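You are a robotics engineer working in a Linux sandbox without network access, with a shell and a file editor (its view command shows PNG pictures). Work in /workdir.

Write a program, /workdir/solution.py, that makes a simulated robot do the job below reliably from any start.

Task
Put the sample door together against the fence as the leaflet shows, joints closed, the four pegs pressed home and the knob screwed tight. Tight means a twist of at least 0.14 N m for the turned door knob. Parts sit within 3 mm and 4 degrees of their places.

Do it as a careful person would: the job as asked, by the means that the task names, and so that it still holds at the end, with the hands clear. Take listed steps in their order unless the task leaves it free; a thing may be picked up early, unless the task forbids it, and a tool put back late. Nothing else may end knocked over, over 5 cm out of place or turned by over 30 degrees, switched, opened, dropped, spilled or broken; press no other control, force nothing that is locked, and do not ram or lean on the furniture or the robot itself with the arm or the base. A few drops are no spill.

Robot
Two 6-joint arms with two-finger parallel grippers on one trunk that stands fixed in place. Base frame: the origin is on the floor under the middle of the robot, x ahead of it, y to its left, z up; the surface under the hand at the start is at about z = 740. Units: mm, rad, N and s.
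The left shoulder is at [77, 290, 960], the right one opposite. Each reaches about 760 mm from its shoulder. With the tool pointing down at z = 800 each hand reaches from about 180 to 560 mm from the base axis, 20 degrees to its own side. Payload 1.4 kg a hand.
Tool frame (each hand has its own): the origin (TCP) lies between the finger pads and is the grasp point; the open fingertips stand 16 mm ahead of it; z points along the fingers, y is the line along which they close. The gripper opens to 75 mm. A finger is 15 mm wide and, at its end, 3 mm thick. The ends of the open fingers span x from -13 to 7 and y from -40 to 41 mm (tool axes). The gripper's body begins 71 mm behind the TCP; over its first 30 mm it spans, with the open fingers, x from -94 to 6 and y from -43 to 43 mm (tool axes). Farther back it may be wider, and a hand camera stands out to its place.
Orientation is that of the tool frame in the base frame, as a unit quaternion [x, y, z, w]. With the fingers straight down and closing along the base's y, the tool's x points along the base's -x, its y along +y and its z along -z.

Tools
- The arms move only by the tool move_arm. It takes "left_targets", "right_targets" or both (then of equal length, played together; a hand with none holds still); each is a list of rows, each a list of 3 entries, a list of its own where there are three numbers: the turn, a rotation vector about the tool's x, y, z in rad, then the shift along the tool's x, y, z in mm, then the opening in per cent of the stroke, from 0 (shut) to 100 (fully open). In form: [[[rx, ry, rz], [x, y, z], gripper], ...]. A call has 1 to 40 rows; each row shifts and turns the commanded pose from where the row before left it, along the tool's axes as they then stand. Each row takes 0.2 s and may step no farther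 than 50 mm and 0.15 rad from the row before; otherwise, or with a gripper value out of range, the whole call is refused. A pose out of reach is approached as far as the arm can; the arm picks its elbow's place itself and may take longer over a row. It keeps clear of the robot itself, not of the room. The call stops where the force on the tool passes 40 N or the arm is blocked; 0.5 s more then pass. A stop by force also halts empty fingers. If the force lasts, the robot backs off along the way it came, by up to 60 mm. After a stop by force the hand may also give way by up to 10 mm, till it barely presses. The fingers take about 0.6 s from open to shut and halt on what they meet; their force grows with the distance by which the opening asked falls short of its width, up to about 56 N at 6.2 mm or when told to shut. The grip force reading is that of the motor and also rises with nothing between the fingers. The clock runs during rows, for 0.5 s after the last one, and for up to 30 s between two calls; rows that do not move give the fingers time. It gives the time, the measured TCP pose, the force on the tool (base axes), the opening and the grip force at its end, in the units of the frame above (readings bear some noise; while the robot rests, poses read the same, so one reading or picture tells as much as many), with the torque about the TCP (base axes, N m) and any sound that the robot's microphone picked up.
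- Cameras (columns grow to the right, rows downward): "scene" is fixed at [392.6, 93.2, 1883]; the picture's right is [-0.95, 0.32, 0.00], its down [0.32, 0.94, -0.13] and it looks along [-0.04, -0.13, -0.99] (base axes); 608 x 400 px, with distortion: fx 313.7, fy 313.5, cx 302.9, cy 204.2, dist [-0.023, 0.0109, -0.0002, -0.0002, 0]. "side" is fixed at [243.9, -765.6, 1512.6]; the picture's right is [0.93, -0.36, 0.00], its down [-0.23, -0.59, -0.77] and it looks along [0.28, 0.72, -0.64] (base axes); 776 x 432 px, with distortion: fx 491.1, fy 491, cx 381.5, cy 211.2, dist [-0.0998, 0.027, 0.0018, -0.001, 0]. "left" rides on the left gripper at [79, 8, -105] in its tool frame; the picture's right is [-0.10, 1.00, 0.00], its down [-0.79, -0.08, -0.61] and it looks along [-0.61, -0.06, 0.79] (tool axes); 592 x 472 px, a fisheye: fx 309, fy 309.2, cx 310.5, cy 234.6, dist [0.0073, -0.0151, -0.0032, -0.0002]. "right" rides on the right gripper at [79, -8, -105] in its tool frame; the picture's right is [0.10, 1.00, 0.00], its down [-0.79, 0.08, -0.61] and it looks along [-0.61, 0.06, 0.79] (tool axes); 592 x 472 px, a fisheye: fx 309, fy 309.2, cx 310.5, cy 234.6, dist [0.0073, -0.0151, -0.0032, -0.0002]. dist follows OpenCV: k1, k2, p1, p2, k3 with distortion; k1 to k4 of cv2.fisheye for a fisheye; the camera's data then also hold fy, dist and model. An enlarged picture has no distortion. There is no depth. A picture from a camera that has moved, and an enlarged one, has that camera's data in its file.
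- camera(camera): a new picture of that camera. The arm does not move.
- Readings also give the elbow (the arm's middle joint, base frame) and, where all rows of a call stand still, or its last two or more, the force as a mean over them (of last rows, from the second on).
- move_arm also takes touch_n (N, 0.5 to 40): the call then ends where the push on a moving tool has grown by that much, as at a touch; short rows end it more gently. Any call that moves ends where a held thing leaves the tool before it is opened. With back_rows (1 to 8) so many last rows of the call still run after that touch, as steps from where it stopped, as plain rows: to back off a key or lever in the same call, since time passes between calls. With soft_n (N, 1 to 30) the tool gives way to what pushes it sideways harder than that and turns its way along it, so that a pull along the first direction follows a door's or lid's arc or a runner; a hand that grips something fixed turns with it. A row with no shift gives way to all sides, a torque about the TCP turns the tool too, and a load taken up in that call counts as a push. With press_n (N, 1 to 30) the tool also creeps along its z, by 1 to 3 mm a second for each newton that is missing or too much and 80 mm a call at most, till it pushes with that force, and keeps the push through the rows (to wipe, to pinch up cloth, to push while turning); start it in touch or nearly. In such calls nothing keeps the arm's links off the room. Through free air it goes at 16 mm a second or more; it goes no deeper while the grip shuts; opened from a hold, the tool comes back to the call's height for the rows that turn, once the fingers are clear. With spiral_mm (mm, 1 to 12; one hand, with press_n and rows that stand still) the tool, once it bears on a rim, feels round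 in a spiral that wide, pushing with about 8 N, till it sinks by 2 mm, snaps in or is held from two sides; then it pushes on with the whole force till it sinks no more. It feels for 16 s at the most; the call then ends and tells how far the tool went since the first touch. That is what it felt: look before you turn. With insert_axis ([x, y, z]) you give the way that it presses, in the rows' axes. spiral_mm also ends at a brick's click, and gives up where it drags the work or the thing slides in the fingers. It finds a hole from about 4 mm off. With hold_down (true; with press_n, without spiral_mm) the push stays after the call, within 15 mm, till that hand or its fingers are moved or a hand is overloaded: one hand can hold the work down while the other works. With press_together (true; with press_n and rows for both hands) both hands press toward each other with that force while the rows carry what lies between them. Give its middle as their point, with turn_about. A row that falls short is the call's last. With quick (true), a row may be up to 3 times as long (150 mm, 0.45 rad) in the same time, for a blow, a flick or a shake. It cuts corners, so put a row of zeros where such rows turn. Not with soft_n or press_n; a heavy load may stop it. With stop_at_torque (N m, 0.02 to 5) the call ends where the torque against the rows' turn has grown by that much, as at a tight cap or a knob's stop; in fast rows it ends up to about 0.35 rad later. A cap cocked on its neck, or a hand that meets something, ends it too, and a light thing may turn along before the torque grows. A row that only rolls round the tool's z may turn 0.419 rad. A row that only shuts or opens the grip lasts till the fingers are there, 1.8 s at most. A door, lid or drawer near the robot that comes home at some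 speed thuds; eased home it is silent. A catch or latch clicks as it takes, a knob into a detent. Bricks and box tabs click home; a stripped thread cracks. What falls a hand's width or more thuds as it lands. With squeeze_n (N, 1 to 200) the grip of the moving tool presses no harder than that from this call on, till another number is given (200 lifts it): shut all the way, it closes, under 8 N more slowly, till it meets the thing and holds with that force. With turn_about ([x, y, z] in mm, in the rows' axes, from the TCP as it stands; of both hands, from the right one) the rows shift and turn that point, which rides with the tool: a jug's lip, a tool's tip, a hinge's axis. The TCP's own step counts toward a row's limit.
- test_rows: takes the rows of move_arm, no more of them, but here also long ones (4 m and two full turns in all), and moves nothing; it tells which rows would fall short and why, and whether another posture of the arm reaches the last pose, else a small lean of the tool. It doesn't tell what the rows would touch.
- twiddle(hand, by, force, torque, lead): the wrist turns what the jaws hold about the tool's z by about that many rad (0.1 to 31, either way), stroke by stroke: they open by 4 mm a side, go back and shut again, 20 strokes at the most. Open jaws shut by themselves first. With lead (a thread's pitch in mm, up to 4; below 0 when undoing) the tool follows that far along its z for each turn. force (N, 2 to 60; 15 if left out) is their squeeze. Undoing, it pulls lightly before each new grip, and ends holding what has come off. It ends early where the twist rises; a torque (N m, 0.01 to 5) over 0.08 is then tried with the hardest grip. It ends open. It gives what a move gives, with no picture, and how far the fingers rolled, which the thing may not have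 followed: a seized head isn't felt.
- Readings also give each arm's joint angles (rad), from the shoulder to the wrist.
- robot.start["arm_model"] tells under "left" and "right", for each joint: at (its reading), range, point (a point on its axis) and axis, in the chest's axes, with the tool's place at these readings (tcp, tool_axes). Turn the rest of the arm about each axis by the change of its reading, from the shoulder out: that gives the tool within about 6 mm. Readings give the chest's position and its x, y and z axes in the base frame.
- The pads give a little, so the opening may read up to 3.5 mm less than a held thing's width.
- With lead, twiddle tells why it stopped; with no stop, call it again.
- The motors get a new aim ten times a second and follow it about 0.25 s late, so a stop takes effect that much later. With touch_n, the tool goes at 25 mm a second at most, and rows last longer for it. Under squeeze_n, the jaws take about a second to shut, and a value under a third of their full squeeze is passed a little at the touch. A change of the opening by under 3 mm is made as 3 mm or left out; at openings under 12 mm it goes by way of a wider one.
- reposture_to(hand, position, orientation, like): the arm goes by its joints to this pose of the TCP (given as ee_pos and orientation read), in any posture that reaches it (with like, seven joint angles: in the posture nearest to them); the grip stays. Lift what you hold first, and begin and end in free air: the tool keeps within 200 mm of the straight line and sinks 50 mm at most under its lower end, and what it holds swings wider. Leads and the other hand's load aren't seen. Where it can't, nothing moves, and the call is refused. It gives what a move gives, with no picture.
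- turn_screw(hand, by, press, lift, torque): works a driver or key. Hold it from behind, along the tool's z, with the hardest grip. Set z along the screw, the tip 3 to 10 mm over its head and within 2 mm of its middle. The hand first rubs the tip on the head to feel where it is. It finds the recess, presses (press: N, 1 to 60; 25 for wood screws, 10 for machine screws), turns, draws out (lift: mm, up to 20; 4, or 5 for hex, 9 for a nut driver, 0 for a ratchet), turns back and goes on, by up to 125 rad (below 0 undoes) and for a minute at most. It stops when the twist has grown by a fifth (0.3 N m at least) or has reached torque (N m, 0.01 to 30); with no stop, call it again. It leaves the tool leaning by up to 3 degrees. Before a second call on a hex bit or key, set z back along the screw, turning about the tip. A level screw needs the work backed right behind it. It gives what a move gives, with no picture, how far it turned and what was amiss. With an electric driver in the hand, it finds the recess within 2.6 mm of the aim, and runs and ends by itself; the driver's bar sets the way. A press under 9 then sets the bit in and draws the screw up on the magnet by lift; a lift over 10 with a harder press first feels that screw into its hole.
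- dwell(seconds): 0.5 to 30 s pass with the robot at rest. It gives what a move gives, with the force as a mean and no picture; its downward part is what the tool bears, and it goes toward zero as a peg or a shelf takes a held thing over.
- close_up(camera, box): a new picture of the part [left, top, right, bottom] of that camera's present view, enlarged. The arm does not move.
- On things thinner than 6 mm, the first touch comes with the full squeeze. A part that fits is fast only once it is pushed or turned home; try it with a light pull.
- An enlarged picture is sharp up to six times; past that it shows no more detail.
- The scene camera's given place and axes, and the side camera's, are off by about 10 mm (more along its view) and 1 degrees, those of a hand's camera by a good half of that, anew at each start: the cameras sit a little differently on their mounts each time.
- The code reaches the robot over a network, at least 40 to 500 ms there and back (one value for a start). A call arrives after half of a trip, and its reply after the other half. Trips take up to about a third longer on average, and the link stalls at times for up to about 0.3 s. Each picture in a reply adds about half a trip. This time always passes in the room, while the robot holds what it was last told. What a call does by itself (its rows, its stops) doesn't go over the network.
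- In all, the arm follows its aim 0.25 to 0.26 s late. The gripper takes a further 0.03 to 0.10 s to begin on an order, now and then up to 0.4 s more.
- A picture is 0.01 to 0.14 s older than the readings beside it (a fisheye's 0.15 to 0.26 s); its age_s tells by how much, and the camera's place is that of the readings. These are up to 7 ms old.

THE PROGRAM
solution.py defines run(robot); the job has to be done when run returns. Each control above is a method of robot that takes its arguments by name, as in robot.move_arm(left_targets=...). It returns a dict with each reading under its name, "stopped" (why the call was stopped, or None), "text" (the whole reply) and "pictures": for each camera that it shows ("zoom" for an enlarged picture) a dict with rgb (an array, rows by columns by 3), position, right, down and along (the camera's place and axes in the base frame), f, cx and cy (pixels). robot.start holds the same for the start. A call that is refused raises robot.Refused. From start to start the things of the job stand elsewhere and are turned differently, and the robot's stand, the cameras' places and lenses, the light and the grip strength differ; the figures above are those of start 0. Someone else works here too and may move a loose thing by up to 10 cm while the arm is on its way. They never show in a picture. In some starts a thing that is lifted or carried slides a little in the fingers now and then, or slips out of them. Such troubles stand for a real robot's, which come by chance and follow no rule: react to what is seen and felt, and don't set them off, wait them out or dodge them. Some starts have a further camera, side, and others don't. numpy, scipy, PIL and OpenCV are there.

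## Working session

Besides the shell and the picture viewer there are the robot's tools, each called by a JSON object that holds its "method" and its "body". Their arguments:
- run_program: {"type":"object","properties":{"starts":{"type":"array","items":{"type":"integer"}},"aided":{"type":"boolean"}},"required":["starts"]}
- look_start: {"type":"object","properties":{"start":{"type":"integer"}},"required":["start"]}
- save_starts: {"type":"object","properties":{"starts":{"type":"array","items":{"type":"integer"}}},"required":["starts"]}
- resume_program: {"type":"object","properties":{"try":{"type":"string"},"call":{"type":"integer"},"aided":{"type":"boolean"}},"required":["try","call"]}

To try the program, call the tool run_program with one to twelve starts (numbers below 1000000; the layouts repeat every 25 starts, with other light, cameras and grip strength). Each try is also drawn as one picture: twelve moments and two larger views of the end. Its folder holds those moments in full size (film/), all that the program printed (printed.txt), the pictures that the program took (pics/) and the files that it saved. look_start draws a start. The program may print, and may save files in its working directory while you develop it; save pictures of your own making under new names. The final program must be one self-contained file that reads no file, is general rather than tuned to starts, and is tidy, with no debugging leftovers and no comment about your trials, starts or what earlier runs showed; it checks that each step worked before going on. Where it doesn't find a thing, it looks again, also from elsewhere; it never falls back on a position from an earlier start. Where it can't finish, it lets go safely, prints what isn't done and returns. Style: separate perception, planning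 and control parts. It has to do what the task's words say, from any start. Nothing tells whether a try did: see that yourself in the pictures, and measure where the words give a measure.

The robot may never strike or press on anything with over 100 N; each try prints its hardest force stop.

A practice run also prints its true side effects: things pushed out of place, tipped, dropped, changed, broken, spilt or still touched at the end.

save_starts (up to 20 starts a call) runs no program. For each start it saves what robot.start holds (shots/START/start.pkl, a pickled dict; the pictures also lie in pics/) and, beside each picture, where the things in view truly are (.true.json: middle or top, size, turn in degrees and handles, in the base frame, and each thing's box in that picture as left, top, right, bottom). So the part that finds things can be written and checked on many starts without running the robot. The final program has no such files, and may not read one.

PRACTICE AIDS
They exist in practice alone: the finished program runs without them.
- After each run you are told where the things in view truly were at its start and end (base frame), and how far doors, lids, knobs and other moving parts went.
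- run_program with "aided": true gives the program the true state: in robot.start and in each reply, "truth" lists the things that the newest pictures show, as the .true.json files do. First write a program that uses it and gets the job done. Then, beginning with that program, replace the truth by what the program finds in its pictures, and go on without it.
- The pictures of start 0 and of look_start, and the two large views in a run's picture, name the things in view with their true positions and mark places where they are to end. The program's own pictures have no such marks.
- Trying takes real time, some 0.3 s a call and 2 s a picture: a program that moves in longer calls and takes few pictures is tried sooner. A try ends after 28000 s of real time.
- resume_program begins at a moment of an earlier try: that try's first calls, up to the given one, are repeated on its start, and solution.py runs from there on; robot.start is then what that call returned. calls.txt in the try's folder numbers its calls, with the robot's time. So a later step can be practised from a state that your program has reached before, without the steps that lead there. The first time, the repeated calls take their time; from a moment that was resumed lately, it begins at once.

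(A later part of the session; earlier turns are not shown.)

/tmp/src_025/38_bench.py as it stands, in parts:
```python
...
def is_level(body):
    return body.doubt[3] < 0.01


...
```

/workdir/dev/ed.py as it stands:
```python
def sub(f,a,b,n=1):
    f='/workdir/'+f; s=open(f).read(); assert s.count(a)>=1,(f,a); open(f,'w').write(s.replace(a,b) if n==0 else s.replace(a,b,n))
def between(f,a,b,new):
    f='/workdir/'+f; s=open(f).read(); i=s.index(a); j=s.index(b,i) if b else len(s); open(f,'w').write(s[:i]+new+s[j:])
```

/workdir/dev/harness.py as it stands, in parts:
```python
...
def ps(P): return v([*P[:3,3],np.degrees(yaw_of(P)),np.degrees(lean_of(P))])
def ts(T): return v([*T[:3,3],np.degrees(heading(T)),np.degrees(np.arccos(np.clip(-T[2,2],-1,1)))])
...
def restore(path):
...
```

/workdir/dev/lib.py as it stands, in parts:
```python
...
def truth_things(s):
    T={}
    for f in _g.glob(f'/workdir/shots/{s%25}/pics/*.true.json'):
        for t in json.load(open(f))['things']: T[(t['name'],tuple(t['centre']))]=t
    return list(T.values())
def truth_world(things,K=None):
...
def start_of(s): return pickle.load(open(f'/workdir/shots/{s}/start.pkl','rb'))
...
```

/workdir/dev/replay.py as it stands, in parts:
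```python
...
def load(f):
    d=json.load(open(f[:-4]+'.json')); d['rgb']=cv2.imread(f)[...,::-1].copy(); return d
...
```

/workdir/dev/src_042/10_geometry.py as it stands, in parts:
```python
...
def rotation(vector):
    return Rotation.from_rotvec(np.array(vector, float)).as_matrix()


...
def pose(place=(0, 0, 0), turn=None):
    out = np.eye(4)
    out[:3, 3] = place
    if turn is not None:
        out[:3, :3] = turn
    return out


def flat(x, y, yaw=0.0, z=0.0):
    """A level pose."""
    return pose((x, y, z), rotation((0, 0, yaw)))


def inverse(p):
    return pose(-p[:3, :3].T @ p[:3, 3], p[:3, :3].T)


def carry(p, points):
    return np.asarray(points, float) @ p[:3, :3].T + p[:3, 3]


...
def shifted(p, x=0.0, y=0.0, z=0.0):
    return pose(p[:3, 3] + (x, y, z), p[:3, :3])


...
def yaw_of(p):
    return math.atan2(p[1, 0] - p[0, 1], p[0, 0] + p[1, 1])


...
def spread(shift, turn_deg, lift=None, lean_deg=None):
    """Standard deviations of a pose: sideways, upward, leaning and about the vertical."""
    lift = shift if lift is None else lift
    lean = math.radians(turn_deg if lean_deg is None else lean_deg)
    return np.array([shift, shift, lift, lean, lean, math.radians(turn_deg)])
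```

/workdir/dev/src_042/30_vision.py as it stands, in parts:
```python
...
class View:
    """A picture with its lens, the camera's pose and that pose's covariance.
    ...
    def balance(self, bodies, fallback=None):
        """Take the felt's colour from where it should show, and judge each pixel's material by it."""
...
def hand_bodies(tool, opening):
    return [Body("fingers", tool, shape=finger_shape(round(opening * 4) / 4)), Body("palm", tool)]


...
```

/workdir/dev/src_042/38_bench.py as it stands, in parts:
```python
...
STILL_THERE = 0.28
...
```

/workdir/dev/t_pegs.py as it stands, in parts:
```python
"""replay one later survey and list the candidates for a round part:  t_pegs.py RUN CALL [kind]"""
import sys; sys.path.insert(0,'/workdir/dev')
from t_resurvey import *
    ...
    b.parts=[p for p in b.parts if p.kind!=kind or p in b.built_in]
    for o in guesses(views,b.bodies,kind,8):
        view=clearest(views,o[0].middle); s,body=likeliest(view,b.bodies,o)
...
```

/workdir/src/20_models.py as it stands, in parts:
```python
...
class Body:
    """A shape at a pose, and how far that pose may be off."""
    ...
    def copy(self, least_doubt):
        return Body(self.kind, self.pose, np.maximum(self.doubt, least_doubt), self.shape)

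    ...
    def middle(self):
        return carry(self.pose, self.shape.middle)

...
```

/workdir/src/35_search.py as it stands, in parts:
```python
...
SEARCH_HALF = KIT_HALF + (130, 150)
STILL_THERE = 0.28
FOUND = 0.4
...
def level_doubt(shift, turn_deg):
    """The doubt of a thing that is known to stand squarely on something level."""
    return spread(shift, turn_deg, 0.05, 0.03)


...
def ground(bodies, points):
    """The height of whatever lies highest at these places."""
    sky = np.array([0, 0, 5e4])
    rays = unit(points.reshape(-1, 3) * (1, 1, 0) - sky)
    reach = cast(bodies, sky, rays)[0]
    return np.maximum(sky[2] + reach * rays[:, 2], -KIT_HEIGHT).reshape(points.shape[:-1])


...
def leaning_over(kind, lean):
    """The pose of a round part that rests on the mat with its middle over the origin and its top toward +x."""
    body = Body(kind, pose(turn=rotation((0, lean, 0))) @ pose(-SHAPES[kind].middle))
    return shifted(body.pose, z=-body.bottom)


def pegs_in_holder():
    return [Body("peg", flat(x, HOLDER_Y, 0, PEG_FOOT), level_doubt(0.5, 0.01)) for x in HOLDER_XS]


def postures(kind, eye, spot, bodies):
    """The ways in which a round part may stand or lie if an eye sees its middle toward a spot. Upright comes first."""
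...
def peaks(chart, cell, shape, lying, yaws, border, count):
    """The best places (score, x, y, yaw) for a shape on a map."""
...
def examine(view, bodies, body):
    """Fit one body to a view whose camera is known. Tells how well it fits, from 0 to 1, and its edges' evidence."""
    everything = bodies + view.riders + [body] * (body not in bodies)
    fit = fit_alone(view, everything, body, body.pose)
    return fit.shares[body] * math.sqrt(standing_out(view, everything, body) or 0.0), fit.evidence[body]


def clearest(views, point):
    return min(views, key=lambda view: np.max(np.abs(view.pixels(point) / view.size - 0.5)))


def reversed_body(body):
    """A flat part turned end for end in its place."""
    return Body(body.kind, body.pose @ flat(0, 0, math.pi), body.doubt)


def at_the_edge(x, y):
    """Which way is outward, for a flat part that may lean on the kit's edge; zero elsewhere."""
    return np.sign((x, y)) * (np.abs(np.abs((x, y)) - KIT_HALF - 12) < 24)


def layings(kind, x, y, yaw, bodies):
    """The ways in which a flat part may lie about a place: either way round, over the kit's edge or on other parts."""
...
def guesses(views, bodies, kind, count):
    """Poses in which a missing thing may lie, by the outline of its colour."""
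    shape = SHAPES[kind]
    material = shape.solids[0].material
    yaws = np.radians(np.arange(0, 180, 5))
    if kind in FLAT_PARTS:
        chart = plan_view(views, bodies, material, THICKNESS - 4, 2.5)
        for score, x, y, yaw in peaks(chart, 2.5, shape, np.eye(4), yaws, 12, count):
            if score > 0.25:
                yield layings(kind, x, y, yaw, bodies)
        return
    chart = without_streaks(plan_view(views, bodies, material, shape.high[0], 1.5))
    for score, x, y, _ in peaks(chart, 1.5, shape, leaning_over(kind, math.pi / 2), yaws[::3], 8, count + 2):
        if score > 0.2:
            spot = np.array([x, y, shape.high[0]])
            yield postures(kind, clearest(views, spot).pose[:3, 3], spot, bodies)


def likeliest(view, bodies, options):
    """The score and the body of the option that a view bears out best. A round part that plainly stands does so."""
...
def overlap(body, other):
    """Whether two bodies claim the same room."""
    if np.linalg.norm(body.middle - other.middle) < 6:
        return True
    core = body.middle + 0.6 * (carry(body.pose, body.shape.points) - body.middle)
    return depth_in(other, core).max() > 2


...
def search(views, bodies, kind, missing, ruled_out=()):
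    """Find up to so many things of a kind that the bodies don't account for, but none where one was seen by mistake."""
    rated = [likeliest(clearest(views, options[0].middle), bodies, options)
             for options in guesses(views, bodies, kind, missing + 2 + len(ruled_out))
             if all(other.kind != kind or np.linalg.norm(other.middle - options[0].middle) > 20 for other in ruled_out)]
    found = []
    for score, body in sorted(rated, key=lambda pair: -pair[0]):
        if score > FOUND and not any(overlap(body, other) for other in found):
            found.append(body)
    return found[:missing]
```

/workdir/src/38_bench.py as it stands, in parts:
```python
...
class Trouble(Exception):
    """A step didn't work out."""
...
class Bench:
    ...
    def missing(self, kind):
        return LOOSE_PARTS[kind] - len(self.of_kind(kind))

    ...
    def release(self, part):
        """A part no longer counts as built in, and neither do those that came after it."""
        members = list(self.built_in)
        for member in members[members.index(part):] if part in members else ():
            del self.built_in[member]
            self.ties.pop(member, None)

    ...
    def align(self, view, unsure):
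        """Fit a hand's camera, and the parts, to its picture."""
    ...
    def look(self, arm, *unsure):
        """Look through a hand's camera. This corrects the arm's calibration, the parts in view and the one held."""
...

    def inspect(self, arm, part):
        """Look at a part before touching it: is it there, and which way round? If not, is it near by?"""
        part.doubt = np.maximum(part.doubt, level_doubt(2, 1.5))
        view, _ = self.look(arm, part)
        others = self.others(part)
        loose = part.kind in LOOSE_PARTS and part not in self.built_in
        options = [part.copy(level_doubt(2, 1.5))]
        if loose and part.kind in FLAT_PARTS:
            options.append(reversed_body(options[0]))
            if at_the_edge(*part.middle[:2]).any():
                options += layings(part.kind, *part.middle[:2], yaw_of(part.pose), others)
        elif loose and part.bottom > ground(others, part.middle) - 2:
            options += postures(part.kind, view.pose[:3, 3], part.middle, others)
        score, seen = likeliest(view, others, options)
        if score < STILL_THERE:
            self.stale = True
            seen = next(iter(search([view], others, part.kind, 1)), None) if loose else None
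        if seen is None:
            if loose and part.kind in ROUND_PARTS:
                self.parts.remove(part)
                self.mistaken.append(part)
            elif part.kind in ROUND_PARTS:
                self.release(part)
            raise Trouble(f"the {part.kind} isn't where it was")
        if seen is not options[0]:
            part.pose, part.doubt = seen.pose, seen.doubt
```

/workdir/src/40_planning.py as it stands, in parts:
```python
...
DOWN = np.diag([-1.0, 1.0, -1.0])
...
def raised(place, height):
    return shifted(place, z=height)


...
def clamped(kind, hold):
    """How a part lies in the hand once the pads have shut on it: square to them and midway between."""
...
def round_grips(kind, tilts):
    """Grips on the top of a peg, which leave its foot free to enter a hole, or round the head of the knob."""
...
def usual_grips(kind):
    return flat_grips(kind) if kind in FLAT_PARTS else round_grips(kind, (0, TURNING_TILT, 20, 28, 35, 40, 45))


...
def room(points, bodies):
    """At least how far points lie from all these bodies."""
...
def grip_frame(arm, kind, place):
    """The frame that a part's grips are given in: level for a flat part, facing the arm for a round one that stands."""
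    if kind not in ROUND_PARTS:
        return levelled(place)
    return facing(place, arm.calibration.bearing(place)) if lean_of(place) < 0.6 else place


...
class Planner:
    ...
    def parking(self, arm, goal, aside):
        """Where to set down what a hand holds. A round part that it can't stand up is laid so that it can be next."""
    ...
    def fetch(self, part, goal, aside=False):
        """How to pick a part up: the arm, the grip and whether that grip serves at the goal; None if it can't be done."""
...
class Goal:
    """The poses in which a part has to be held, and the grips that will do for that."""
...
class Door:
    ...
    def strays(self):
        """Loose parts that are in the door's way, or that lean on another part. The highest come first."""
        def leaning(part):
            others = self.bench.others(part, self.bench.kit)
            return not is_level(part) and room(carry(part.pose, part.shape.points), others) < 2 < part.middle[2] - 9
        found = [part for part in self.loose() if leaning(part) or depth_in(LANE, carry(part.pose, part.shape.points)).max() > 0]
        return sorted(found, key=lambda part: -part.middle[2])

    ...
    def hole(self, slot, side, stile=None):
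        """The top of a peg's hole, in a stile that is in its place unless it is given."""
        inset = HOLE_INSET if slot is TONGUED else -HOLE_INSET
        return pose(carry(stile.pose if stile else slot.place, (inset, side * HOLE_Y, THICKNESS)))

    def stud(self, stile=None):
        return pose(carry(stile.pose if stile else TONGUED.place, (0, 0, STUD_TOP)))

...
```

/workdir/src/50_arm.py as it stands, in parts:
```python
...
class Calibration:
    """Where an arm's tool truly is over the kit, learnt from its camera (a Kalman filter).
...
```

View /tmp/pg.png

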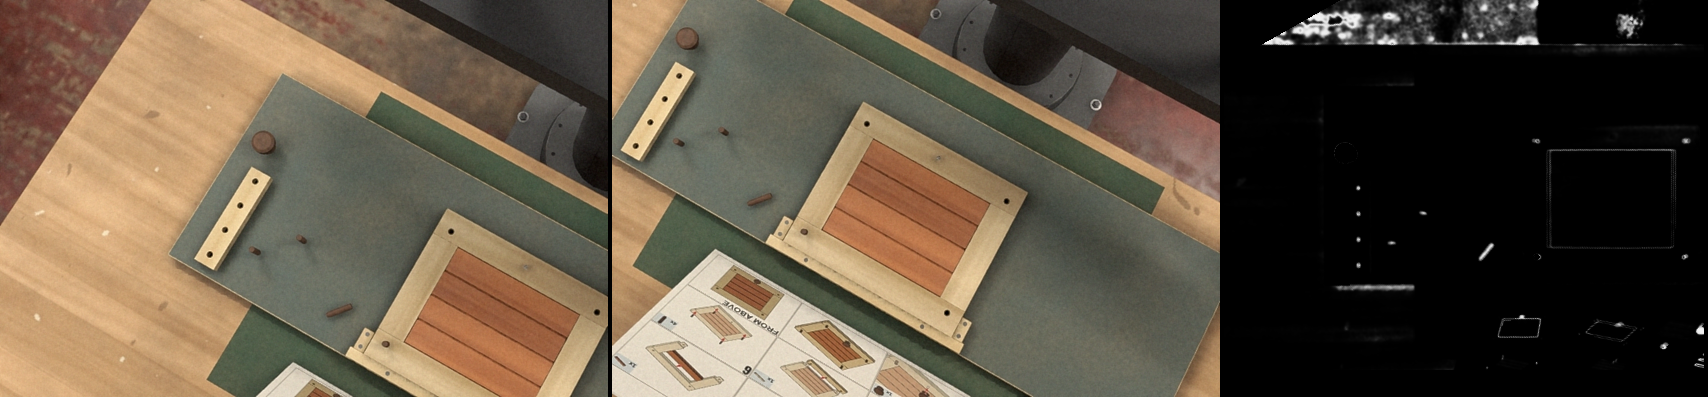

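```bash
cd /workdir && cat > /tmp/e.py <<'E'
import sys; sys.path.insert(0,'/workdir/dev')
from ed import *
sub('src/35_search.py','''    for score, x, y, _ in peaks(chart, 1.5, shape, leaning_over(kind, math.pi / 2), yaws[::3], 8, count + 2):
        if score > 0.2:
            spot = np.array([x, y, shape.high[0]])
            yield postures(kind, clearest(views, spot).pose[:3, 3], spot, bodies)
''','''    chart[:int((SEARCH_HALF[0] + TABLE_EDGE) / 1.5)] = 0
    spots = []
    for score, x, y, _ in (peaks(chart, 1.5, shape, leaning_over(kind, math.pi / 2), yaws[::3], 8, count + 1)
                           + peaks(chart, 1.5, shape, np.eye(4), [0], 8, count + 5)):
        if score > 0.2 and all(math.dist((x, y), spot[:2]) > 15 for spot in spots):
            spots.append(np.array([x, y, shape.high[0]]))
            yield postures(kind, clearest(views, spots[-1]).pose[:3, 3], spots[-1], bodies)
''')
sub('src/35_search.py','STILL_THERE = 0.28','TABLE_EDGE = -KIT_HALF[0] - 62\nSTILL_THERE = 0.28')
sub('dev/t_pegs.py','guesses(views,b.bodies,kind,8)','guesses(views,b.bodies,kind,b.missing(kind)+2)')
E
python3 /tmp/e.py; time python3 dev/t_pegs.py 050_start620 541; grep -n "KIT_HALF =" src/*
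```

```text
0.43 (98.1 -188.5 4.0) (111.2 -200.2 4.0 138.3 90.0) upright 0.21
0.23 (-219.4 195.2 -13.0) (-219.4 177.7 -13.0 89.9 90.0) upright 0.09
0.28 (224.5 146.4 -13.0) (221.6 129.1 -13.0 80.4 90.0) upright 0.21
0.00 (-199.8 205.1 -13.0) (-199.5 222.6 -13.0 -91.0 90.0) upright 0.00
0.25 (-219.3 220.1 -13.0) (-219.3 202.6 -13.0 90.1 90.0) upright 0.10
0.01 (-199.8 178.5 -13.0) (-199.5 196.0 -13.0 -91.1 90.0) upright 0.00
0.39 (242.3 78.3 0.5) (242.3 78.3 -17.0 0.0 0.0) upright 0.39
0.08 (-64.8 117.2 22.0) (-64.7 134.7 22.0 -90.4 90.0) upright 0.00
0.21 (197.6 -135.8 -13.0) (198.0 -118.3 -13.0 -91.1 90.0) upright 0.26
0.39 (209.8 13.4 0.5) (209.8 13.4 -17.0 0.0 0.0) upright 0.37
0.05 (105.5 108.5 22.0) (105.8 91.0 22.0 91.1 90.0) upright 0.00
0.20 (119.8 -370.2 31.5) (119.8 -370.2 14.0 0.0 0.0) upright 0.19
0.46 (42.8 -277.8 17.5) (42.8 -277.8 -0.0 0.0 0.0) upright 0.47
0.47 (86.7 -324.2 17.5) (86.7 -324.2 -0.0 -0.0 0.0) upright 0.46
src/20_models.py:11:KIT_HALF = np.array([147.5, 430.0])
real	0m22.853s
user	0m44.108s
sys	0m0.168s
```

```bash
cd /workdir && cat > /tmp/e.py <<'E'
import sys; sys.path.insert(0,'/workdir/dev')
from ed import *
sub('src/35_search.py','''        if score > FOUND and not any(overlap(body, other) for other in found):''','''        if score > FOUND and body.middle[0] > TABLE_EDGE and not any(overlap(body, other) for other in found):''')
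E
python3 /tmp/e.py; grep -n "DROP\|TROUBLE\|=====" runs/050_start610/log.txt | cut -c1-150 | head -30; grep -n "survey" runs/050_start610/log.txt | cut -c1-700 | head -5
```

```text
23:[23] DROP rail (20.2 -212.3 50.3 -0.0 0.2)
24:[25] swing TROUBLE injected: the held thing left the tool
30:[34] inspect TROUBLE the rail isn't where it was
36:[43] inspect TROUBLE the rail isn't where it was
42:[52] inspect TROUBLE the rail isn't where it was
48:[61] inspect TROUBLE the rail isn't where it was
54:[70] inspect TROUBLE the rail isn't where it was
60:[79] inspect TROUBLE the rail isn't where it was
66:[88] inspect TROUBLE the rail isn't where it was
72:[97] inspect TROUBLE the rail isn't where it was
3:[6] survey grooved(112.0 0.0 0.0 0.0 0.0) peg(5.0 -375.0 2.0 0.0 0.0) peg(43.0 -375.0 2.0 0.0 0.0) peg(81.0 -375.0 2.0 0.0 0.0) peg(119.0 -375.0 2.0 0.0 0.0) tongued(-123.2 -351.8 0.0 -2.4 0.0) rail(40.4 -205.1 0.0 0.1 0.0) rail(40.4 -280.3 0.0 0.1 0.0) board(-112.3 305.9 0.0 -0.0 0.0) board(-37.9 305.9 -0.0 -0.0 0.0) board(36.0 305.8 0.0 -0.0 0.0) board(110.0 305.6 0.0 -0.1 0.0) knob(-40.7 -414.2 -0.0 0.0 0.0)
26:[32] survey grooved(111.8 0.3 -0.0 0.1 0.0) peg(4.9 -375.0 2.0 0.0 0.0) peg(43.0 -375.1 2.0 -0.0 0.0) peg(81.0 -375.1 2.0 0.0 0.0) peg(119.0 -375.0 2.0 0.0 0.0) tongued(-123.9 -351.6 0.0 -2.3 0.0) board(-112.3 306.9 0.0 0.0 0.0) board(-39.0 306.5 -0.0 -0.8 0.0) board(34.6 306.3 0.0 -0.5 0.0) board(107.8 306.4 0.0 0.1 0.0) knob(-41.8 -413.6 -0.0 0.0 0.0) rail(25.0 -216.9 0.0 0.0 0.0)
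32:[41] survey grooved(111.9 0.3 0.0 0.1 0.0) peg(4.9 -375.0 2.0 -0.0 0.0) peg(43.0 -375.0 2.0 -0.0 0.0) peg(81.0 -375.1 2.0 0.0 0.0) peg(119.0 -375.1 2.0 0.0 0.0) tongued(-123.9 -351.6 0.0 -2.3 0.0) board(-112.3 306.9 0.0 0.0 0.0) board(-39.0 306.5 -0.0 -0.8 0.0) board(34.6 306.3 0.0 -0.5 0.0) board(107.8 306.4 0.0 0.1 0.0) knob(-41.8 -413.6 -0.0 0.0 0.0) rail(23.6 -214.3 0.0 -0.0 0.0)
38:[50] survey grooved(112.0 0.4 0.0 0.1 0.0) peg(5.0 -375.0 2.0 -0.0 0.0) peg(43.1 -375.0 2.0 -0.0 0.0) peg(81.0 -375.1 2.0 0.0 0.0) peg(119.0 -375.1 2.0 0.0 0.0) tongued(-123.9 -351.6 0.0 -2.3 0.0) board(-112.3 306.9 0.0 0.0 0.0) board(-39.0 306.5 -0.0 -0.8 0.0) board(34.6 306.3 0.0 -0.5 0.0) board(107.8 306.4 0.0 0.1 0.0) knob(-41.8 -413.6 -0.0 0.0 0.0) rail(23.2 -214.6 0.0 0.0 0.0)
44:[59] survey grooved(112.0 0.4 0.0 0.1 0.0) peg(5.0 -375.0 2.0 -0.0 0.0) peg(43.1 -375.0 2.0 -0.0 0.0) peg(81.0 -375.1 2.0 0.0 0.0) peg(119.0 -375.1 2.0 0.0 0.0) tongued(-123.9 -351.6 0.0 -2.3 0.0) board(-112.3 306.9 0.0 0.0 0.0) board(-39.0 306.5 -0.0 -0.8 0.0) board(34.6 306.3 0.0 -0.5 0.0) board(107.8 306.4 0.0 0.1 0.0) knob(-41.8 -413.6 -0.0 0.0 0.0) rail(23.2 -214.3 0.0 -0.0 0.0)
```

```bash
cd /workdir && sed -n 27,31p runs/050_start610/log.txt | cut -c1-300; ls runs/050_start610 | head -30 | tr '\n' ' '; cat dev/replay.py; cat src/30_vision.py | sed -n 1,436p | grep -n "def standing_out" -A22
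```

```text
[32] fetch rail right grip (-1.5 0.0 19.9 -0.0 10.0) open 54 final True
[33] swing r (23.4 -216.9 67.9 0.0 10.0) err (-2.2 0.6 -0.7 -0.2 0.3 0.1)
[34] look #7 r (25.2 -219.0 67.5 -0.3 10.1) sh 0.81/1258 d(-0.4 -1.5 -1.1 -0.1 0.1 -0.2) n1 | rail (23.6 -214.3 0.0 -0.0 0.0) 0.41/155 T(-2.6 0.3 18.0 0.0 0.0)
[34] inspect TROUBLE the rail isn't where it was
[37] swing r (-325.7 -457.9 228.8 -59.5 1.9) err (0.0 -0.1 0.9 0.0 -0.5 -0.5)
calls.txt film film.png log.txt pics printed.txt raw.txt solution.py v001.jpg v002.jpg v003.jpg v004.jpg v005.jpg v006.jpg v007.jpg v008.jpg v009.jpg v010.jpg v011.jpg v012.jpg v013.jpg v014.jpg """rebuild the hand view of a logged look: rv(run, look_number) -> job, view"""
import sys; sys.path.insert(0,'/workdir/dev')
from harness import *
import glob,re
def load(f):
    d=json.load(open(f[:-4]+'.json')); d['rgb']=cv2.imread(f)[...,::-1].copy(); return d
def rv(run,n,opening=75):
    L=open(f'/workdir/runs/{run}/log.txt').read()
    m=re.search(rf'\[(\d+)\] look #{n} ([lr]) \(([^)]*)\)',L); call=int(m[1]); x,y,z,h,t=map(float,m[3].split())
    cps=sorted(int(re.findall(r'cp_(\d+)',f)[0]) for f in glob.glob(f'/workdir/runs/{run}/cp_*.pkl'))
    arm=restore(f'{run}/cp_{cps[-1]}.pkl').worker.arms['lr'.index(m[2])]
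    j=restore(f'{run}/cp_{max([c for c in cps if c<call],default=cps[0])}.pkl')
    k=sum(1 for l in open(f'/workdir/runs/{run}/calls.txt') if int(l.split()[0])<=call and l.split()[3] in('camera','close_up'))
    f=[f for f in sorted(glob.glob(f'/workdir/runs/{run}/pics/*.png'),key=lambda f:int(f.split('/')[-1].split('_')[0])) if '/000_' not in f][k-1]
    tool=pose((x,y,z),rotation((0,0,np.radians(h)))@rotation((0,-np.radians(t),0))@DOWN)
    view=View(load(f),tool@arm.mount,np.diag(spread(1,0.7)**2),hand_bodies(tool,opening))
    b=j.bench; view.balance(b.bodies+view.riders,b.felt.get(arm.side)); b.align(view,[])
    return j,view
232:def standing_out(view, bodies, body):
233-    """By how much more a body's colour shows on it than round it, from 0 to 1; None if it is out of sight."""
234-    points, inside, around = surroundings(view, bodies, body, 7, 1500)
235-    if inside.sum() < 12:
236-        return None
237-    belief = sample(view.belief[body.shape.solids[0].material], view.pixels(points))
238-    return float(max(0.0, belief[inside].mean() - belief[around].sum() / max(around.sum(), 1)))
239-
240-
241-def expected_tone(bodies, eye, rays):
242-    """The tone, distance and material that rays should meet."""
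243-    reach, owner, material, normal = cast(bodies, eye, rays)
244-    light = 0.5 + 0.5 * np.clip(normal[:, 2], 0, 1)
245-    for index in np.unique(owner[material <= CEDAR]):
246-        chosen = np.flatnonzero(owner == index)
247-        spots = eye + rays[chosen] * reach[chosen, None] + 0.4 * normal[chosen]
248-        covered = depth_in(bodies[index], spots[None] + np.array([[[0, 0, 4]], [[0, 0, 8.5]]])).max(axis=0) > 0
249-        light[chosen[covered]] = 0.25
250-    tone = LIT_TONES[material]
251-    tone[:, 0] += np.log(light)
252-    return tone, reach, material
253-
254-
```

View /workdir/runs/050_start610/v007.jpg

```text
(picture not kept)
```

```bash
cd /workdir && cat > /tmp/e.py <<'E'
import sys; sys.path.insert(0,'/workdir/dev')
from ed import *
between('src/38_bench.py','    def inspect(',None,'''    def poses_to_test(self, part, eye):
        """A part where it is thought to be, and the other ways in which a loose one may lie there."""
        options, others = [part.copy(level_doubt(2, 1.5))], self.others(part)
        if part.kind not in LOOSE_PARTS or part in self.built_in:
            return options
        if part.kind in ROUND_PARTS:
            stands_free = part.bottom > ground(others, part.middle) - 2
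            return options + (postures(part.kind, eye, part.middle, others) if stands_free else [])
        if any(self.missing(kind) for kind in FLAT_PARTS):
            hiding = flat(*part.pose[:2, 3], yaw_of(part.pose), THICKNESS if part.bottom < 4 else 0)
            options.append(Body(part.kind, hiding, level_doubt(5, 2)))
        options += [reversed_body(option) for option in options]
        if at_the_edge(*part.middle[:2]).any():
            options += layings(part.kind, *part.middle[:2], yaw_of(part.pose), others)
        return options

    def rule_out(self, part):
        """Forget a loose peg or knob, and don't take the same spot of an overview for one again."""
        if part.kind in ROUND_PARTS and part not in self.built_in:
            self.parts.remove(part)
            self.mistaken.append(part)

    def inspect(self, arm, part):
        """Look at a part before touching it: is it there, and which way round? If not, is it near by?"""
        part.doubt = np.maximum(part.doubt, level_doubt(2, 1.5))
        try:
            view, _ = self.look(arm, part)
        except Trouble:
            if part.bottom < -5:
                self.rule_out(part)
            raise
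        others, options = self.others(part), self.poses_to_test(part, view.pose[:3, 3])
        score, seen = likeliest(view, others, options)
        if score < STILL_THERE:
            self.stale = True
            loose = part.kind in LOOSE_PARTS and part not in self.built_in
            seen = next(iter(search([view], others, part.kind, 1)), None) if loose else None
        if seen is None:
            self.rule_out(part)
            if part.kind in ROUND_PARTS:
                self.release(part)
            raise Trouble(f"the {part.kind} isn't where it was")
        if seen is not options[0]:
            part.pose, part.doubt = seen.pose, seen.doubt
''')
sub('src/40_planning.py','''            others = self.bench.others(part, self.bench.kit)
            return not is_level(part) and room(carry(part.pose, part.shape.points), others) < 2 < part.middle[2] - 9
''','''            lifted = part.bottom > 4 if is_level(part) else part.middle[2] > 11
            return lifted and room(carry(part.pose, part.shape.points), self.bench.others(part, self.bench.kit)) < 2
''')
sub('src/40_planning.py','or that lean on another part','or that lie on another part')
E
python3 /tmp/e.py
cat > /tmp/t.py <<'E'
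import sys; sys.path.insert(0,'/workdir/dev')
from replay import *
run='050_start610'
j=restore('050_start620/cp_36.pkl'); arm=j.worker.arms[1]; b=j.bench
b.built_in={}; b.ties={}
b.parts=[Body('grooved stile',flat(112,0),level_doubt(1,1)),Body('rail',flat(25,-216.9),level_doubt(2,1.5))]+pegs_in_holder()
k=sum(1 for l in open(f'/workdir/runs/{run}/calls.txt') if int(l.split()[0])<=34 and l.split()[3] in('camera','close_up'))
f=[f for f in sorted(glob.glob(f'/workdir/runs/{run}/pics/*.png'),key=lambda f:int(f.split('/')[-1].split('_')[0])) if '/000_' not in f][k-1]
tool=pose((25.2,-219,67.5),rotation((0,0,np.radians(-.3)))@rotation((0,-np.radians(10.1),0))@DOWN)
view=View(load(f),tool@arm.mount,np.diag(spread(5,1.5)**2),hand_bodies(tool,10))
view.balance(b.bodies+view.riders); p=b.parts[1]; print(b.align(view,[p]).share,ps(p.pose))
for o in b.poses_to_test(p,view.pose[:3,3]): print(examine(view,b.others(p),o),ps(o.pose))
s,o=likeliest(view,b.others(p),b.poses_to_test(p,view.pose[:3,3])); print(s,ps(o.pose))
E
python3 /tmp/t.py
```

```text
0.7926158680282797 (23.1 -214.2 -0.0 -0.1 0.0)
(np.float64(0.1906502462909362), np.float64(-23.0)) (23.8 -214.2 -0.0 -0.1 0.0)
(np.float64(0.48432948451477437), np.float64(169.0)) (20.7 -213.2 18.0 -0.0 0.0)
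(np.float64(0.17867412831127422), np.float64(-39.5)) (23.8 -214.2 -0.0 179.9 0.0)
(np.float64(0.39021910373785446), np.float64(77.0)) (20.1 -213.2 18.0 180.0 0.0)
0.4843295303289011 (20.7 -213.2 18.0 -0.0 0.0)
```

```bash
cd /workdir && for s in 614 619; do grep -n "DROP\|TROUBLE\|=====" runs/050_start$s/log.txt | cut -c1-150 | tail -22 | head -12; grep "survey" runs/050_start$s/log.txt | tail -1 | grep -o "peg([^)]*)\|knob([^)]*)" | tr '\n' ' '; ls runs/050_start$s/cp_* | sort -t_ -k3 -n | tail -1; done
```

```text
128:[121] ===== pushing the left rail home t=250 real=411
140:[131] ===== laying board 1 t=267 real=432
169:[155] ===== pushing board 1 home t=311 real=496
190:[174] ===== laying board 2 t=347 real=549
215:[196] ===== pushing board 2 home t=385 real=600
234:[213] ===== laying board 3 t=417 real=646
260:[239] ===== pushing board 3 home t=460 real=700
278:[255] ===== laying board 4 t=490 real=736
320:[294] ===== pushing board 4 home t=562 real=840
336:[308] ===== squaring the rails for the tongued stile t=589 real=878
346:[318] ===== laying the tongued stile t=614 real=901
370:[340] ===== pushing the tongued stile home t=652 real=957
knob(-49.8 -375.4 0.0 -0.0 0.0) peg(107.3 -109.3 3.0 0.1 0.0) peg(107.3 110.7 3.0 -0.2 0.0) peg(-42.7 -158.0 4.0 146.8 90.0) runs/050_start614/cp_512.pkl
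363:[360] ===== pushing board 4 home t=663 real=979
379:[375] ===== squaring the rails for the tongued stile t=690 real=1018
387:[385] ===== squaring the rails for the tongued stile t=704 real=1033
396:[395] ===== laying the tongued stile t=726 real=1051
441:[439] ===== squaring the rails for the tongued stile t=811 real=1179
450:[448] ===== pushing the tongued stile home t=828 real=1195
478:[474] ===== pushing the tongued stile home t=871 real=1243
521:[516] ===== pressing peg 1 home t=932 real=1333
535:[527] DROP peg (59.9 -228.8 53.6 2.6 0.5)
536:[529] swing TROUBLE injected: the held thing left the tool
552:[547] DROP peg (97.6 -145.1 54.7 12.4 0.2)
553:[549] swing TROUBLE injected: the held thing left the tool
knob(-49.7 -375.6 -0.0 -0.0 0.0) peg(107.2 -110.7 3.0 0.1 0.0) peg(107.7 109.3 3.0 0.2 0.0) peg(-63.7 -110.4 3.1 0.2 0.0) runs/050_start619/cp_936.pkl
```

```bash
cd /workdir && grep -n "DROP\|TROUBLE\|=====\|survey" runs/050_start619/log.txt | sed -E 's/grooved.*tongued\([^)]*\)//' | cut -c1-250 | tail -n +22 | head -40; tail -3 runs/050_start619/printed.txt;  tail -4 runs/050_start614/printed.txt; cat dev/t_fallen.py
```

```text
521:[516] ===== pressing peg 1 home t=932 real=1333
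535:[527] DROP peg (59.9 -228.8 53.6 2.6 0.5)
536:[529] swing TROUBLE injected: the held thing left the tool
538:[536] survey 
552:[547] DROP peg (97.6 -145.1 54.7 12.4 0.2)
553:[549] swing TROUBLE injected: the held thing left the tool
555:[556] survey 
569:[567] DROP peg (84.5 -335.0 51.1 -7.7 0.3)
570:[569] swing TROUBLE injected: the held thing left the tool
572:[576] survey 
586:[591] DROP peg (107.6 -117.4 53.3 15.4 0.5)
587:[593] swing TROUBLE injected: the held thing left the tool
589:[600] survey 
590:[604] survey 
631:[649] settle TROUBLE the right hand is held back by [-13.  -3.  -9.] mm
648:[670] survey  peg(86.7 -333.9 -0.0 0.2 0.0) peg(57.9 -228.7 -0.0 0.0 0.0) peg(21.0 -179.3 0.0 10.9 0.0)
686:[704] ===== pressing peg 2 home t=1346 real=2006
729:[749] ===== pressing peg 3 home t=1402 real=2073
768:[787] ===== pressing peg 4 home t=1454 real=2130
770:[792] survey  peg(107.3 -111.1 3.0 -0.0 0.0) peg(108.3 108.9 3.0 0.0 0.0) peg(-64.3 -109.6 3.0 0.0 0.0)
801:[828] survey  peg(106.8 -110.9 3.0 0.1 0.0) peg(107.5 109.1 3.0 0.1 0.0) peg(-64.3 -109.7 3.0 0.1 0.0) peg(-241.3 -390.2 -17.0 -0.0 0.0)
805:[830] inspect TROUBLE the peg isn't where it was
807:[837] survey  peg(106.8 -110.9 3.0 0.1 0.0) peg(107.5 109.1 3.0 0.1 0.0) peg(-64.3 -109.7 3.0 0.1 0.0)
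808:[841] survey  peg(106.8 -110.9 3.0 0.1 0.0) peg(107.5 109.1 3.0 0.1 0.0) peg(-64.3 -109.7 3.0 0.1 0.0)
829:[865] survey  peg(106.9 -110.8 3.0 0.1 0.0) peg(107.6 109.2 3.0 0.1 0.0) peg(-64.6 -109.7 3.0 0.1 0.0)
830:[869] survey  peg(106.9 -110.8 3.0 0.1 0.0) peg(107.6 109.2 3.0 0.1 0.0) peg(-64.6 -109.7 3.0 0.1 0.0)
851:[893] survey  peg(107.0 -110.7 3.0 0.1 0.0) peg(107.6 109.3 3.0 0.1 0.0) peg(-64.5 -109.6 3.0 0.1 0.0)
852:[897] survey  peg(107.0 -110.7 3.0 0.1 0.0) peg(107.6 109.3 3.0 0.1 0.0) peg(-64.5 -109.6 3.0 0.1 0.0)
875:[923] survey  peg(107.0 -110.7 3.0 0.1 0.0) peg(107.7 109.3 3.0 0.1 0.0) peg(-65.3 -109.5 3.1 0.0 0.0)
887:[936] ===== pressing peg 4 home t=2013 real=2781
889:[941] survey  peg(107.3 -110.7 3.0 -0.1 0.0) peg(108.6 109.3 3.0 -0.0 0.0) peg(-63.7 -109.6 3.1 0.2 0.0)
910:[965] survey  peg(107.4 -110.7 3.0 0.1 0.0) peg(107.8 109.3 3.0 0.2 0.0) peg(-63.7 -110.1 3.1 0.2 0.0)
911:[969] survey  peg(107.4 -110.7 3.0 0.1 0.0) peg(107.8 109.3 3.0 0.2 0.0) peg(-63.7 -110.1 3.1 0.2 0.0)
934:[995] survey  peg(107.3 -110.7 3.0 0.1 0.0) peg(107.7 109.3 3.0 0.2 0.0) peg(-64.4 -110.2 3.1 0.2 0.0)
935:[999] survey  peg(107.3 -110.7 3.0 0.1 0.0) peg(107.7 109.3 3.0 0.2 0.0) peg(-64.4 -110.2 3.1 0.2 0.0)
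956:[1023] survey  peg(107.2 -110.7 3.0 0.1 0.0) peg(107.7 109.3 3.0 0.2 0.0) peg(-63.7 -110.4 3.1 0.2 0.0)
957:[1027] survey  peg(107.2 -110.7 3.0 0.1 0.0) peg(107.7 109.3 3.0 0.2 0.0) peg(-63.7 -110.4 3.1 0.2 0.0)
While pressing peg 4 home: no hand can take the peg.
Not done: pressing peg 4 home and the steps after it.
real 3296 s, cpu 856 s, looks 257
While pressing peg 3 home: no hand can take the peg.
While pressing peg 3 home: no hand can take the peg.
Not done: pressing peg 3 home and the steps after it.
real 1730 s, cpu 205 s, looks 135
import sys; sys.path.insert(0,'/workdir/dev')
from harness import *
class R: pass
def tl(g): return f'{np.degrees(np.arccos(-g[2,2])):.0f}'
s=int(sys.argv[1])
r=R(); r.start=start_of(s); j=Job(r); w=j.worker; K,B=truth_world(truth_things(s))
for a in w.arms: a.calibration=Calibration(a.chain,K)
door=[Body(sl.kind,sl.place,level_doubt(1,1)) for sl in SLOTS]
rng=np.random.default_rng(1)
for kind,lean in [('peg',90)]*8+[('knob',74)]*4+[('knob',90)]*2+[('knob',180)]*3:
    x,y,yaw=rng.uniform(-130,110),rng.uniform(-340,300),rng.uniform(-3.14,3.14)
    w.bench.parts=list(door)
    fl=float(ground(w.bench.bodies,np.array([x,y,0.])))
    p=Body(kind,flat(x,y,yaw,fl)@leaning_over(kind,np.radians(lean)),level_doubt(1,1)); w.bench.parts.append(p)
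    h=j.door.hole(GROOVED,-1); goal=Goal([h,raised(h,-15)],usual_grips('peg')) if kind=='peg' else Goal([raised(j.door.stud(),-8)],round_grips('knob',(TURNING_TILT,)))
    out=f'{kind} {lean} ({x:.0f} {y:.0f} {np.degrees(yaw):.0f} z{fl:.0f}):'; t=time.time()
    for _ in range(4):
        pl=w.planner.fetch(p,goal)
        if not pl: out+=' FAIL'; break
        a=pl[0]; T=grip_frame(a,p.kind,p.pose)@pl[1].tool; out+=f' {a.side[0]}{ts(T)}w{pl[1].width:.0f}'
        if pl[2]: break
        a.hold=clamped(p.kind,inverse(pl[1].tool)); a.opening=pl[1].width
        a.held=p; w.bench.parts.remove(p); so=w.planner.parking(a,goal,False); a.held=None; w.bench.parts.append(p)
        if not so: out+=' NOSTOP'; break
        p.pose=so[2]; out+='->'+ts(grip_frame(a,p.kind,p.pose)@so[1].tool)+('L' if p.has_fallen else 'U')
        if p.has_fallen: p.pose=shifted(p.pose,z=-p.bottom)
    print(out,'%.0fs'%(time.time()-t),flush=True)
```

```bash
cd /workdir && cat > dev/t_fallen2.py <<'E'
"""how often can a fallen peg/knob in an awkward place be picked"""
import sys; sys.path.insert(0,'/workdir/dev')
from harness import *
import multiprocessing as mp
class R: pass
def setup(s):
    r=R(); r.start=start_of(s); j=Job(r); w=j.worker; K,B=truth_world(truth_things(s))
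    for a in w.arms: a.calibration=Calibration(a.chain,K)
    return j,w
CASES=[('peg',-57,-148,147),('peg',128,-117,90),('peg',128,-117,60),('peg',128,-117,20)]+[('peg',x,-134.2,y) for x in(-60,20,90) for y in (0,180)]+[('peg',x,-142,y) for x in(-60,20,90) for y in (25,155,-25,205)]+[('peg',x,-148,y) for x in(-60,90) for y in (90,-90)]\
 +[('peg',x,-360.5,y) for x in(20,100) for y in (0,180)]+[('peg',-93.5,y,a) for y in(-60,60) for a in (90,-90)]+[('peg',151.6,y,a) for y in(-300,-200) for a in (90,-90)]+[('peg',170,y,a) for y in(-300,-170,-50) for a in (0,45,90,180)]+[('peg',-151.6,y,a) for y in(-300,-100) for a in (90,-90)]\
 +[('peg',x,y,a) for x,y in((20,-60),(20,40),(110,60),(100,-95),(-50,-95)) for a in (0,60,120)]+[('peg',120,-150,a) for a in(0,90,180)]+[('knob',-20,-147,a) for a in(0,90,180,270)]+[('knob',-105,-20,a) for a in(0,90,180,270)]
def one(c):
    kind,x,y,yaw=c; j,w=setup(S); yaw=np.radians(yaw)
    door=[Body(sl.kind,sl.place,level_doubt(1,1)) for sl in SLOTS]+[Body('peg',raised(j.door.hole(sl,sd),-15),level_doubt(1,1)) for sl,sd in HOLES[:3]]
    w.bench.parts=list(door)
    fl=float(ground(w.bench.bodies,np.array([x,y,0.])))
    p=Body(kind,flat(x,y,yaw,fl)@leaning_over(kind,np.radians(90 if kind=='peg' else 74)),level_doubt(1,1)); w.bench.parts.append(p)
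    h=j.door.hole(TONGUED,1); goal=Goal([h,raised(h,-15)],usual_grips('peg')) if kind=='peg' else Goal([raised(j.door.stud(),-8)],round_grips('knob',(TURNING_TILT,)))
    out=f'{kind} ({x:.0f} {y:.0f} {np.degrees(yaw):.0f} z{fl:.0f}):'; t=time.time()
    for _ in range(4):
        pl=w.planner.fetch(p,goal)
        if not pl: out+=' FAIL'; break
        a=pl[0]; T=grip_frame(a,p.kind,p.pose)@pl[1].tool; out+=f' {a.side[0]}{ts(T)}w{pl[1].width:.0f}'
        if pl[2] or QUICK: break
        a.hold=clamped(p.kind,inverse(pl[1].tool)); a.opening=pl[1].width
        a.held=p; w.bench.parts.remove(p); so=w.planner.parking(a,goal,False); a.held=None; w.bench.parts.append(p)
        if not so: out+=' NOSTOP'; break
        p.pose=so[2]; out+='->'+('L' if p.has_fallen else 'U')
        if not p.has_fallen: break
        p.pose=shifted(p.pose,z=-p.bottom)
    return out+' %.0fs'%(time.time()-t)
S=int(sys.argv[1]); QUICK=len(sys.argv)>2
with mp.Pool(2) as p:
    res=p.map(one,CASES)
bad=[r for r in res if 'FAIL' in r or 'NOSTOP' in r]
print(len(bad),'of',len(res)); print('\n'.join(bad if QUICK else res))
E
export OMP_NUM_THREADS=1 OPENBLAS_NUM_THREADS=1; time python3 dev/t_fallen2.py 14 q; grep -n "^def finger_shape" -A22 src/20_models.py
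```

```text
38 of 80
peg (-57 -148 147 z0): FAIL 0s
peg (90 -134 0 z0): FAIL 0s
peg (90 -134 180 z0): FAIL 0s
peg (-60 -142 25 z0): FAIL 0s
peg (-60 -142 155 z0): FAIL 0s
peg (20 -142 25 z0): FAIL 0s
peg (20 -142 155 z0): FAIL 0s
peg (20 -142 -25 z0): FAIL 0s
peg (90 -142 25 z0): FAIL 0s
peg (90 -142 155 z0): FAIL 0s
peg (90 -142 -25 z0): FAIL 0s
peg (90 -148 90 z0): FAIL 0s
peg (90 -148 -90 z0): FAIL 0s
peg (-94 -60 90 z0): FAIL 0s
peg (-94 -60 -90 z0): FAIL 0s
peg (-94 60 90 z0): FAIL 0s
peg (-94 60 -90 z0): FAIL 0s
peg (152 -300 90 z-17): FAIL 0s
peg (152 -300 -90 z-17): FAIL 0s
peg (152 -200 90 z-17): FAIL 0s
peg (152 -200 -90 z-17): FAIL 0s
peg (170 -300 45 z-17): FAIL 0s
peg (170 -170 0 z-17): FAIL 0s
peg (170 -170 45 z-17): FAIL 0s
peg (170 -170 90 z-17): FAIL 0s
peg (170 -170 180 z-17): FAIL 0s
peg (170 -50 0 z-17): FAIL 0s
peg (170 -50 45 z-17): FAIL 0s
peg (170 -50 90 z-17): FAIL 0s
peg (170 -50 180 z-17): FAIL 0s
peg (-152 -300 90 z-17): FAIL 0s
peg (-152 -300 -90 z-17): FAIL 0s
peg (-152 -100 90 z-17): FAIL 0s
peg (-152 -100 -90 z-17): FAIL 0s
peg (100 -95 0 z18): FAIL 0s
peg (120 -150 0 z0): FAIL 0s
peg (120 -150 90 z0): FAIL 0s
peg (120 -150 180 z0): FAIL 0s
151:def finger_shape(opening):
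152-    """Both fingers, in the tool's frame."""
153-    tip = box((-6.1, 6.5), (-0.6, 1.9), (16,))
154-    kink = box((-29.5, 7.1), (0.2, 6.3), (-11.4,))
155-    root = box((-67.5, 7.2), (3.2, 23), (-52,))
156-    return Shape([Solid(mirrored(np.add(piece, (0, opening / 2, 0)), y=side), BLACK)
157-                  for piece in (tip + kink, kink + root) for side in both(1)], step=1.5)
158-
159-
160-SHAPES = {
161-    "kit": kit_shape(),
162-    "grooved stile": stile_shape(False),
163-    "tongued stile": stile_shape(True),
164-    "rail": rail_shape(),
165-    "board": board_shape(),
166-    "peg": Shape([Solid(turned([(2.8, 0), (4, 4), (4, PEG_LENGTH)], 16), WALNUT)], step=1.2),
167-    "knob": Shape([Solid(turned([(11, 0), (11, 12.5)]), WALNUT),
168-                   Solid(turned([(11, 12.5), (15.5, 16), (15.5, 25), (12, KNOB_HEIGHT)]), WALNUT)]),
169-    "palm": Shape([Solid(box((-110, 14), both(70), (-110, -54)), BLACK)], step=500),
170-}
171-
172-
173-class Body:
real	0m12.833s
user	0m23.650s
sys	0m0.152s
```

```bash
cd /workdir && grep -H "slipped\|left the tool" runs/03[179]*/printed.txt runs/04[23]*/printed.txt runs/050*/printed.txt | grep -v injected | cut -c6-170
```

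```text
031_start11/printed.txt:While squaring the rails for the tongued stile: the right arm stopped short: stopped in row 2 (right hand): the held thing left the tool; the
031_start12/printed.txt:While laying the left rail: the left arm stopped short: stopped in row 8 (left hand): the held thing left the tool; the commanded pose is now
031_start12/printed.txt:While laying board 1: the left arm stopped short: stopped in row 20 (left hand): the held thing left the tool; the commanded pose is now the 
031_start12/printed.txt:While squaring the rails for the tongued stile: the left arm stopped short: stopped in row 2 (left hand): the held thing left the tool; the c
031_start15/printed.txt:While squaring the rails for the tongued stile: the left arm stopped short: stopped in row 2 (left hand): the held thing left the tool; the c
031_start3/printed.txt:While squaring the rails for the tongued stile: the left arm stopped short: stopped in row 2 (left hand): the held thing left the tool; the co
031_start3/printed.txt:While squaring the rails for the tongued stile: the left arm stopped short: stopped in row 2 (left hand): the held thing left the tool; the co
031_start8/printed.txt:While squaring the rails for the tongued stile: the right arm stopped short: stopped in row 2 (right hand): the held thing left the tool; the 
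037_start108/printed.txt:While laying the left rail: the right arm stopped short: stopped in row 6 (right hand): the held thing left the tool; the commanded pose is 
037_start108/printed.txt:While laying the left rail: the left arm stopped short: stopped in row 7 (left hand): the held thing left the tool; the commanded pose is no
037_start115/printed.txt:While screwing the knob tight: the right arm stopped short: stopped in row 5 (right hand): the held thing left the tool; the commanded pose 
039_start108/printed.txt:While laying board 3: the left arm stopped short: stopped in row 9 (left hand): the held thing left the tool; the commanded pose is now the 
039_start108/printed.txt:While laying board 4: the left arm stopped short: stopped in row 6 (left hand): the held thing left the tool; the commanded pose is now the 
039_start217/printed.txt:While laying board 4: the left arm stopped short: stopped in row 6 (left hand): the held thing left the tool; the commanded pose is now the 
039_start217/printed.txt:While laying board 4: the left arm stopped short: stopped in row 6 (left hand): the held thing left the tool; the commanded pose is now the 
039_start217/printed.txt:While laying board 4: the board has slipped out of the left hand.
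039_start220/printed.txt:While laying the left rail: the left arm stopped short: stopped in row 12 (left hand): the held thing left the tool; the commanded pose is n
042_start415/printed.txt:While laying board 2: the left arm stopped short: stopped in row 6 (left hand): the held thing left the tool; the commanded pose is now the 
043_start504/printed.txt:While laying board 3: the left arm stopped short: stopped in row 5 (left hand): the held thing left the tool; the commanded pose is now the 
043_start504/printed.txt:While pressing peg 4 home: the right arm stopped short: stopped in row 6 (right hand): the held thing left the tool; the commanded pose is n
043_start505/printed.txt:While laying the left rail: the right arm stopped short: stopped in row 6 (right hand): the held thing left the tool; the commanded pose is 
043_start505/printed.txt:While laying the left rail: the right arm stopped short: stopped in row 6 (right hand): the held thing left the tool; the commanded pose is 
043_start513/printed.txt:While laying board 2: the left arm stopped short: stopped in row 6 (left hand): the held thing left the tool; the commanded pose is now the 
043_start513/printed.txt:While laying board 4: the left arm stopped short: stopped in row 12 (left hand): the held thing left the tool; the commanded pose is now the
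043_start516/printed.txt:While laying the right rail: the right arm stopped short: stopped in row 6 (right hand): the held thing left the tool; the commanded pose is
043_start518/printed.txt:While laying the tongued stile: the right arm stopped short: stopped in row 8 (right hand): the held thing left the tool; the commanded pose
050_start601/printed.txt:While laying board 2: the left arm stopped short: stopped in row 6 (left hand): the held thing left the tool; the commanded pose is now the 
050_start601/printed.txt:While laying board 2: the left arm stopped short: stopped in row 6 (left hand): the held thing left the tool; the commanded pose is now the 
050_start609/printed.txt:While screwing the knob tight: the right arm stopped short: stopped in row 25 (right hand): the held thing left the tool; the commanded pose
050_start612/printed.txt:While laying board 1: the left arm stopped short: stopped in row 14 (left hand): the held thing left the tool; the commanded pose is now the
050_start617/printed.txt:While laying board 1: the left arm stopped short: stopped in row 6 (left hand): the held thing left the tool; the commanded pose is now the 
050_start622/printed.txt:While laying board 2: the left arm stopped short: stopped in row 1 (left hand): the held thing left the tool; the commanded pose is now the 
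```

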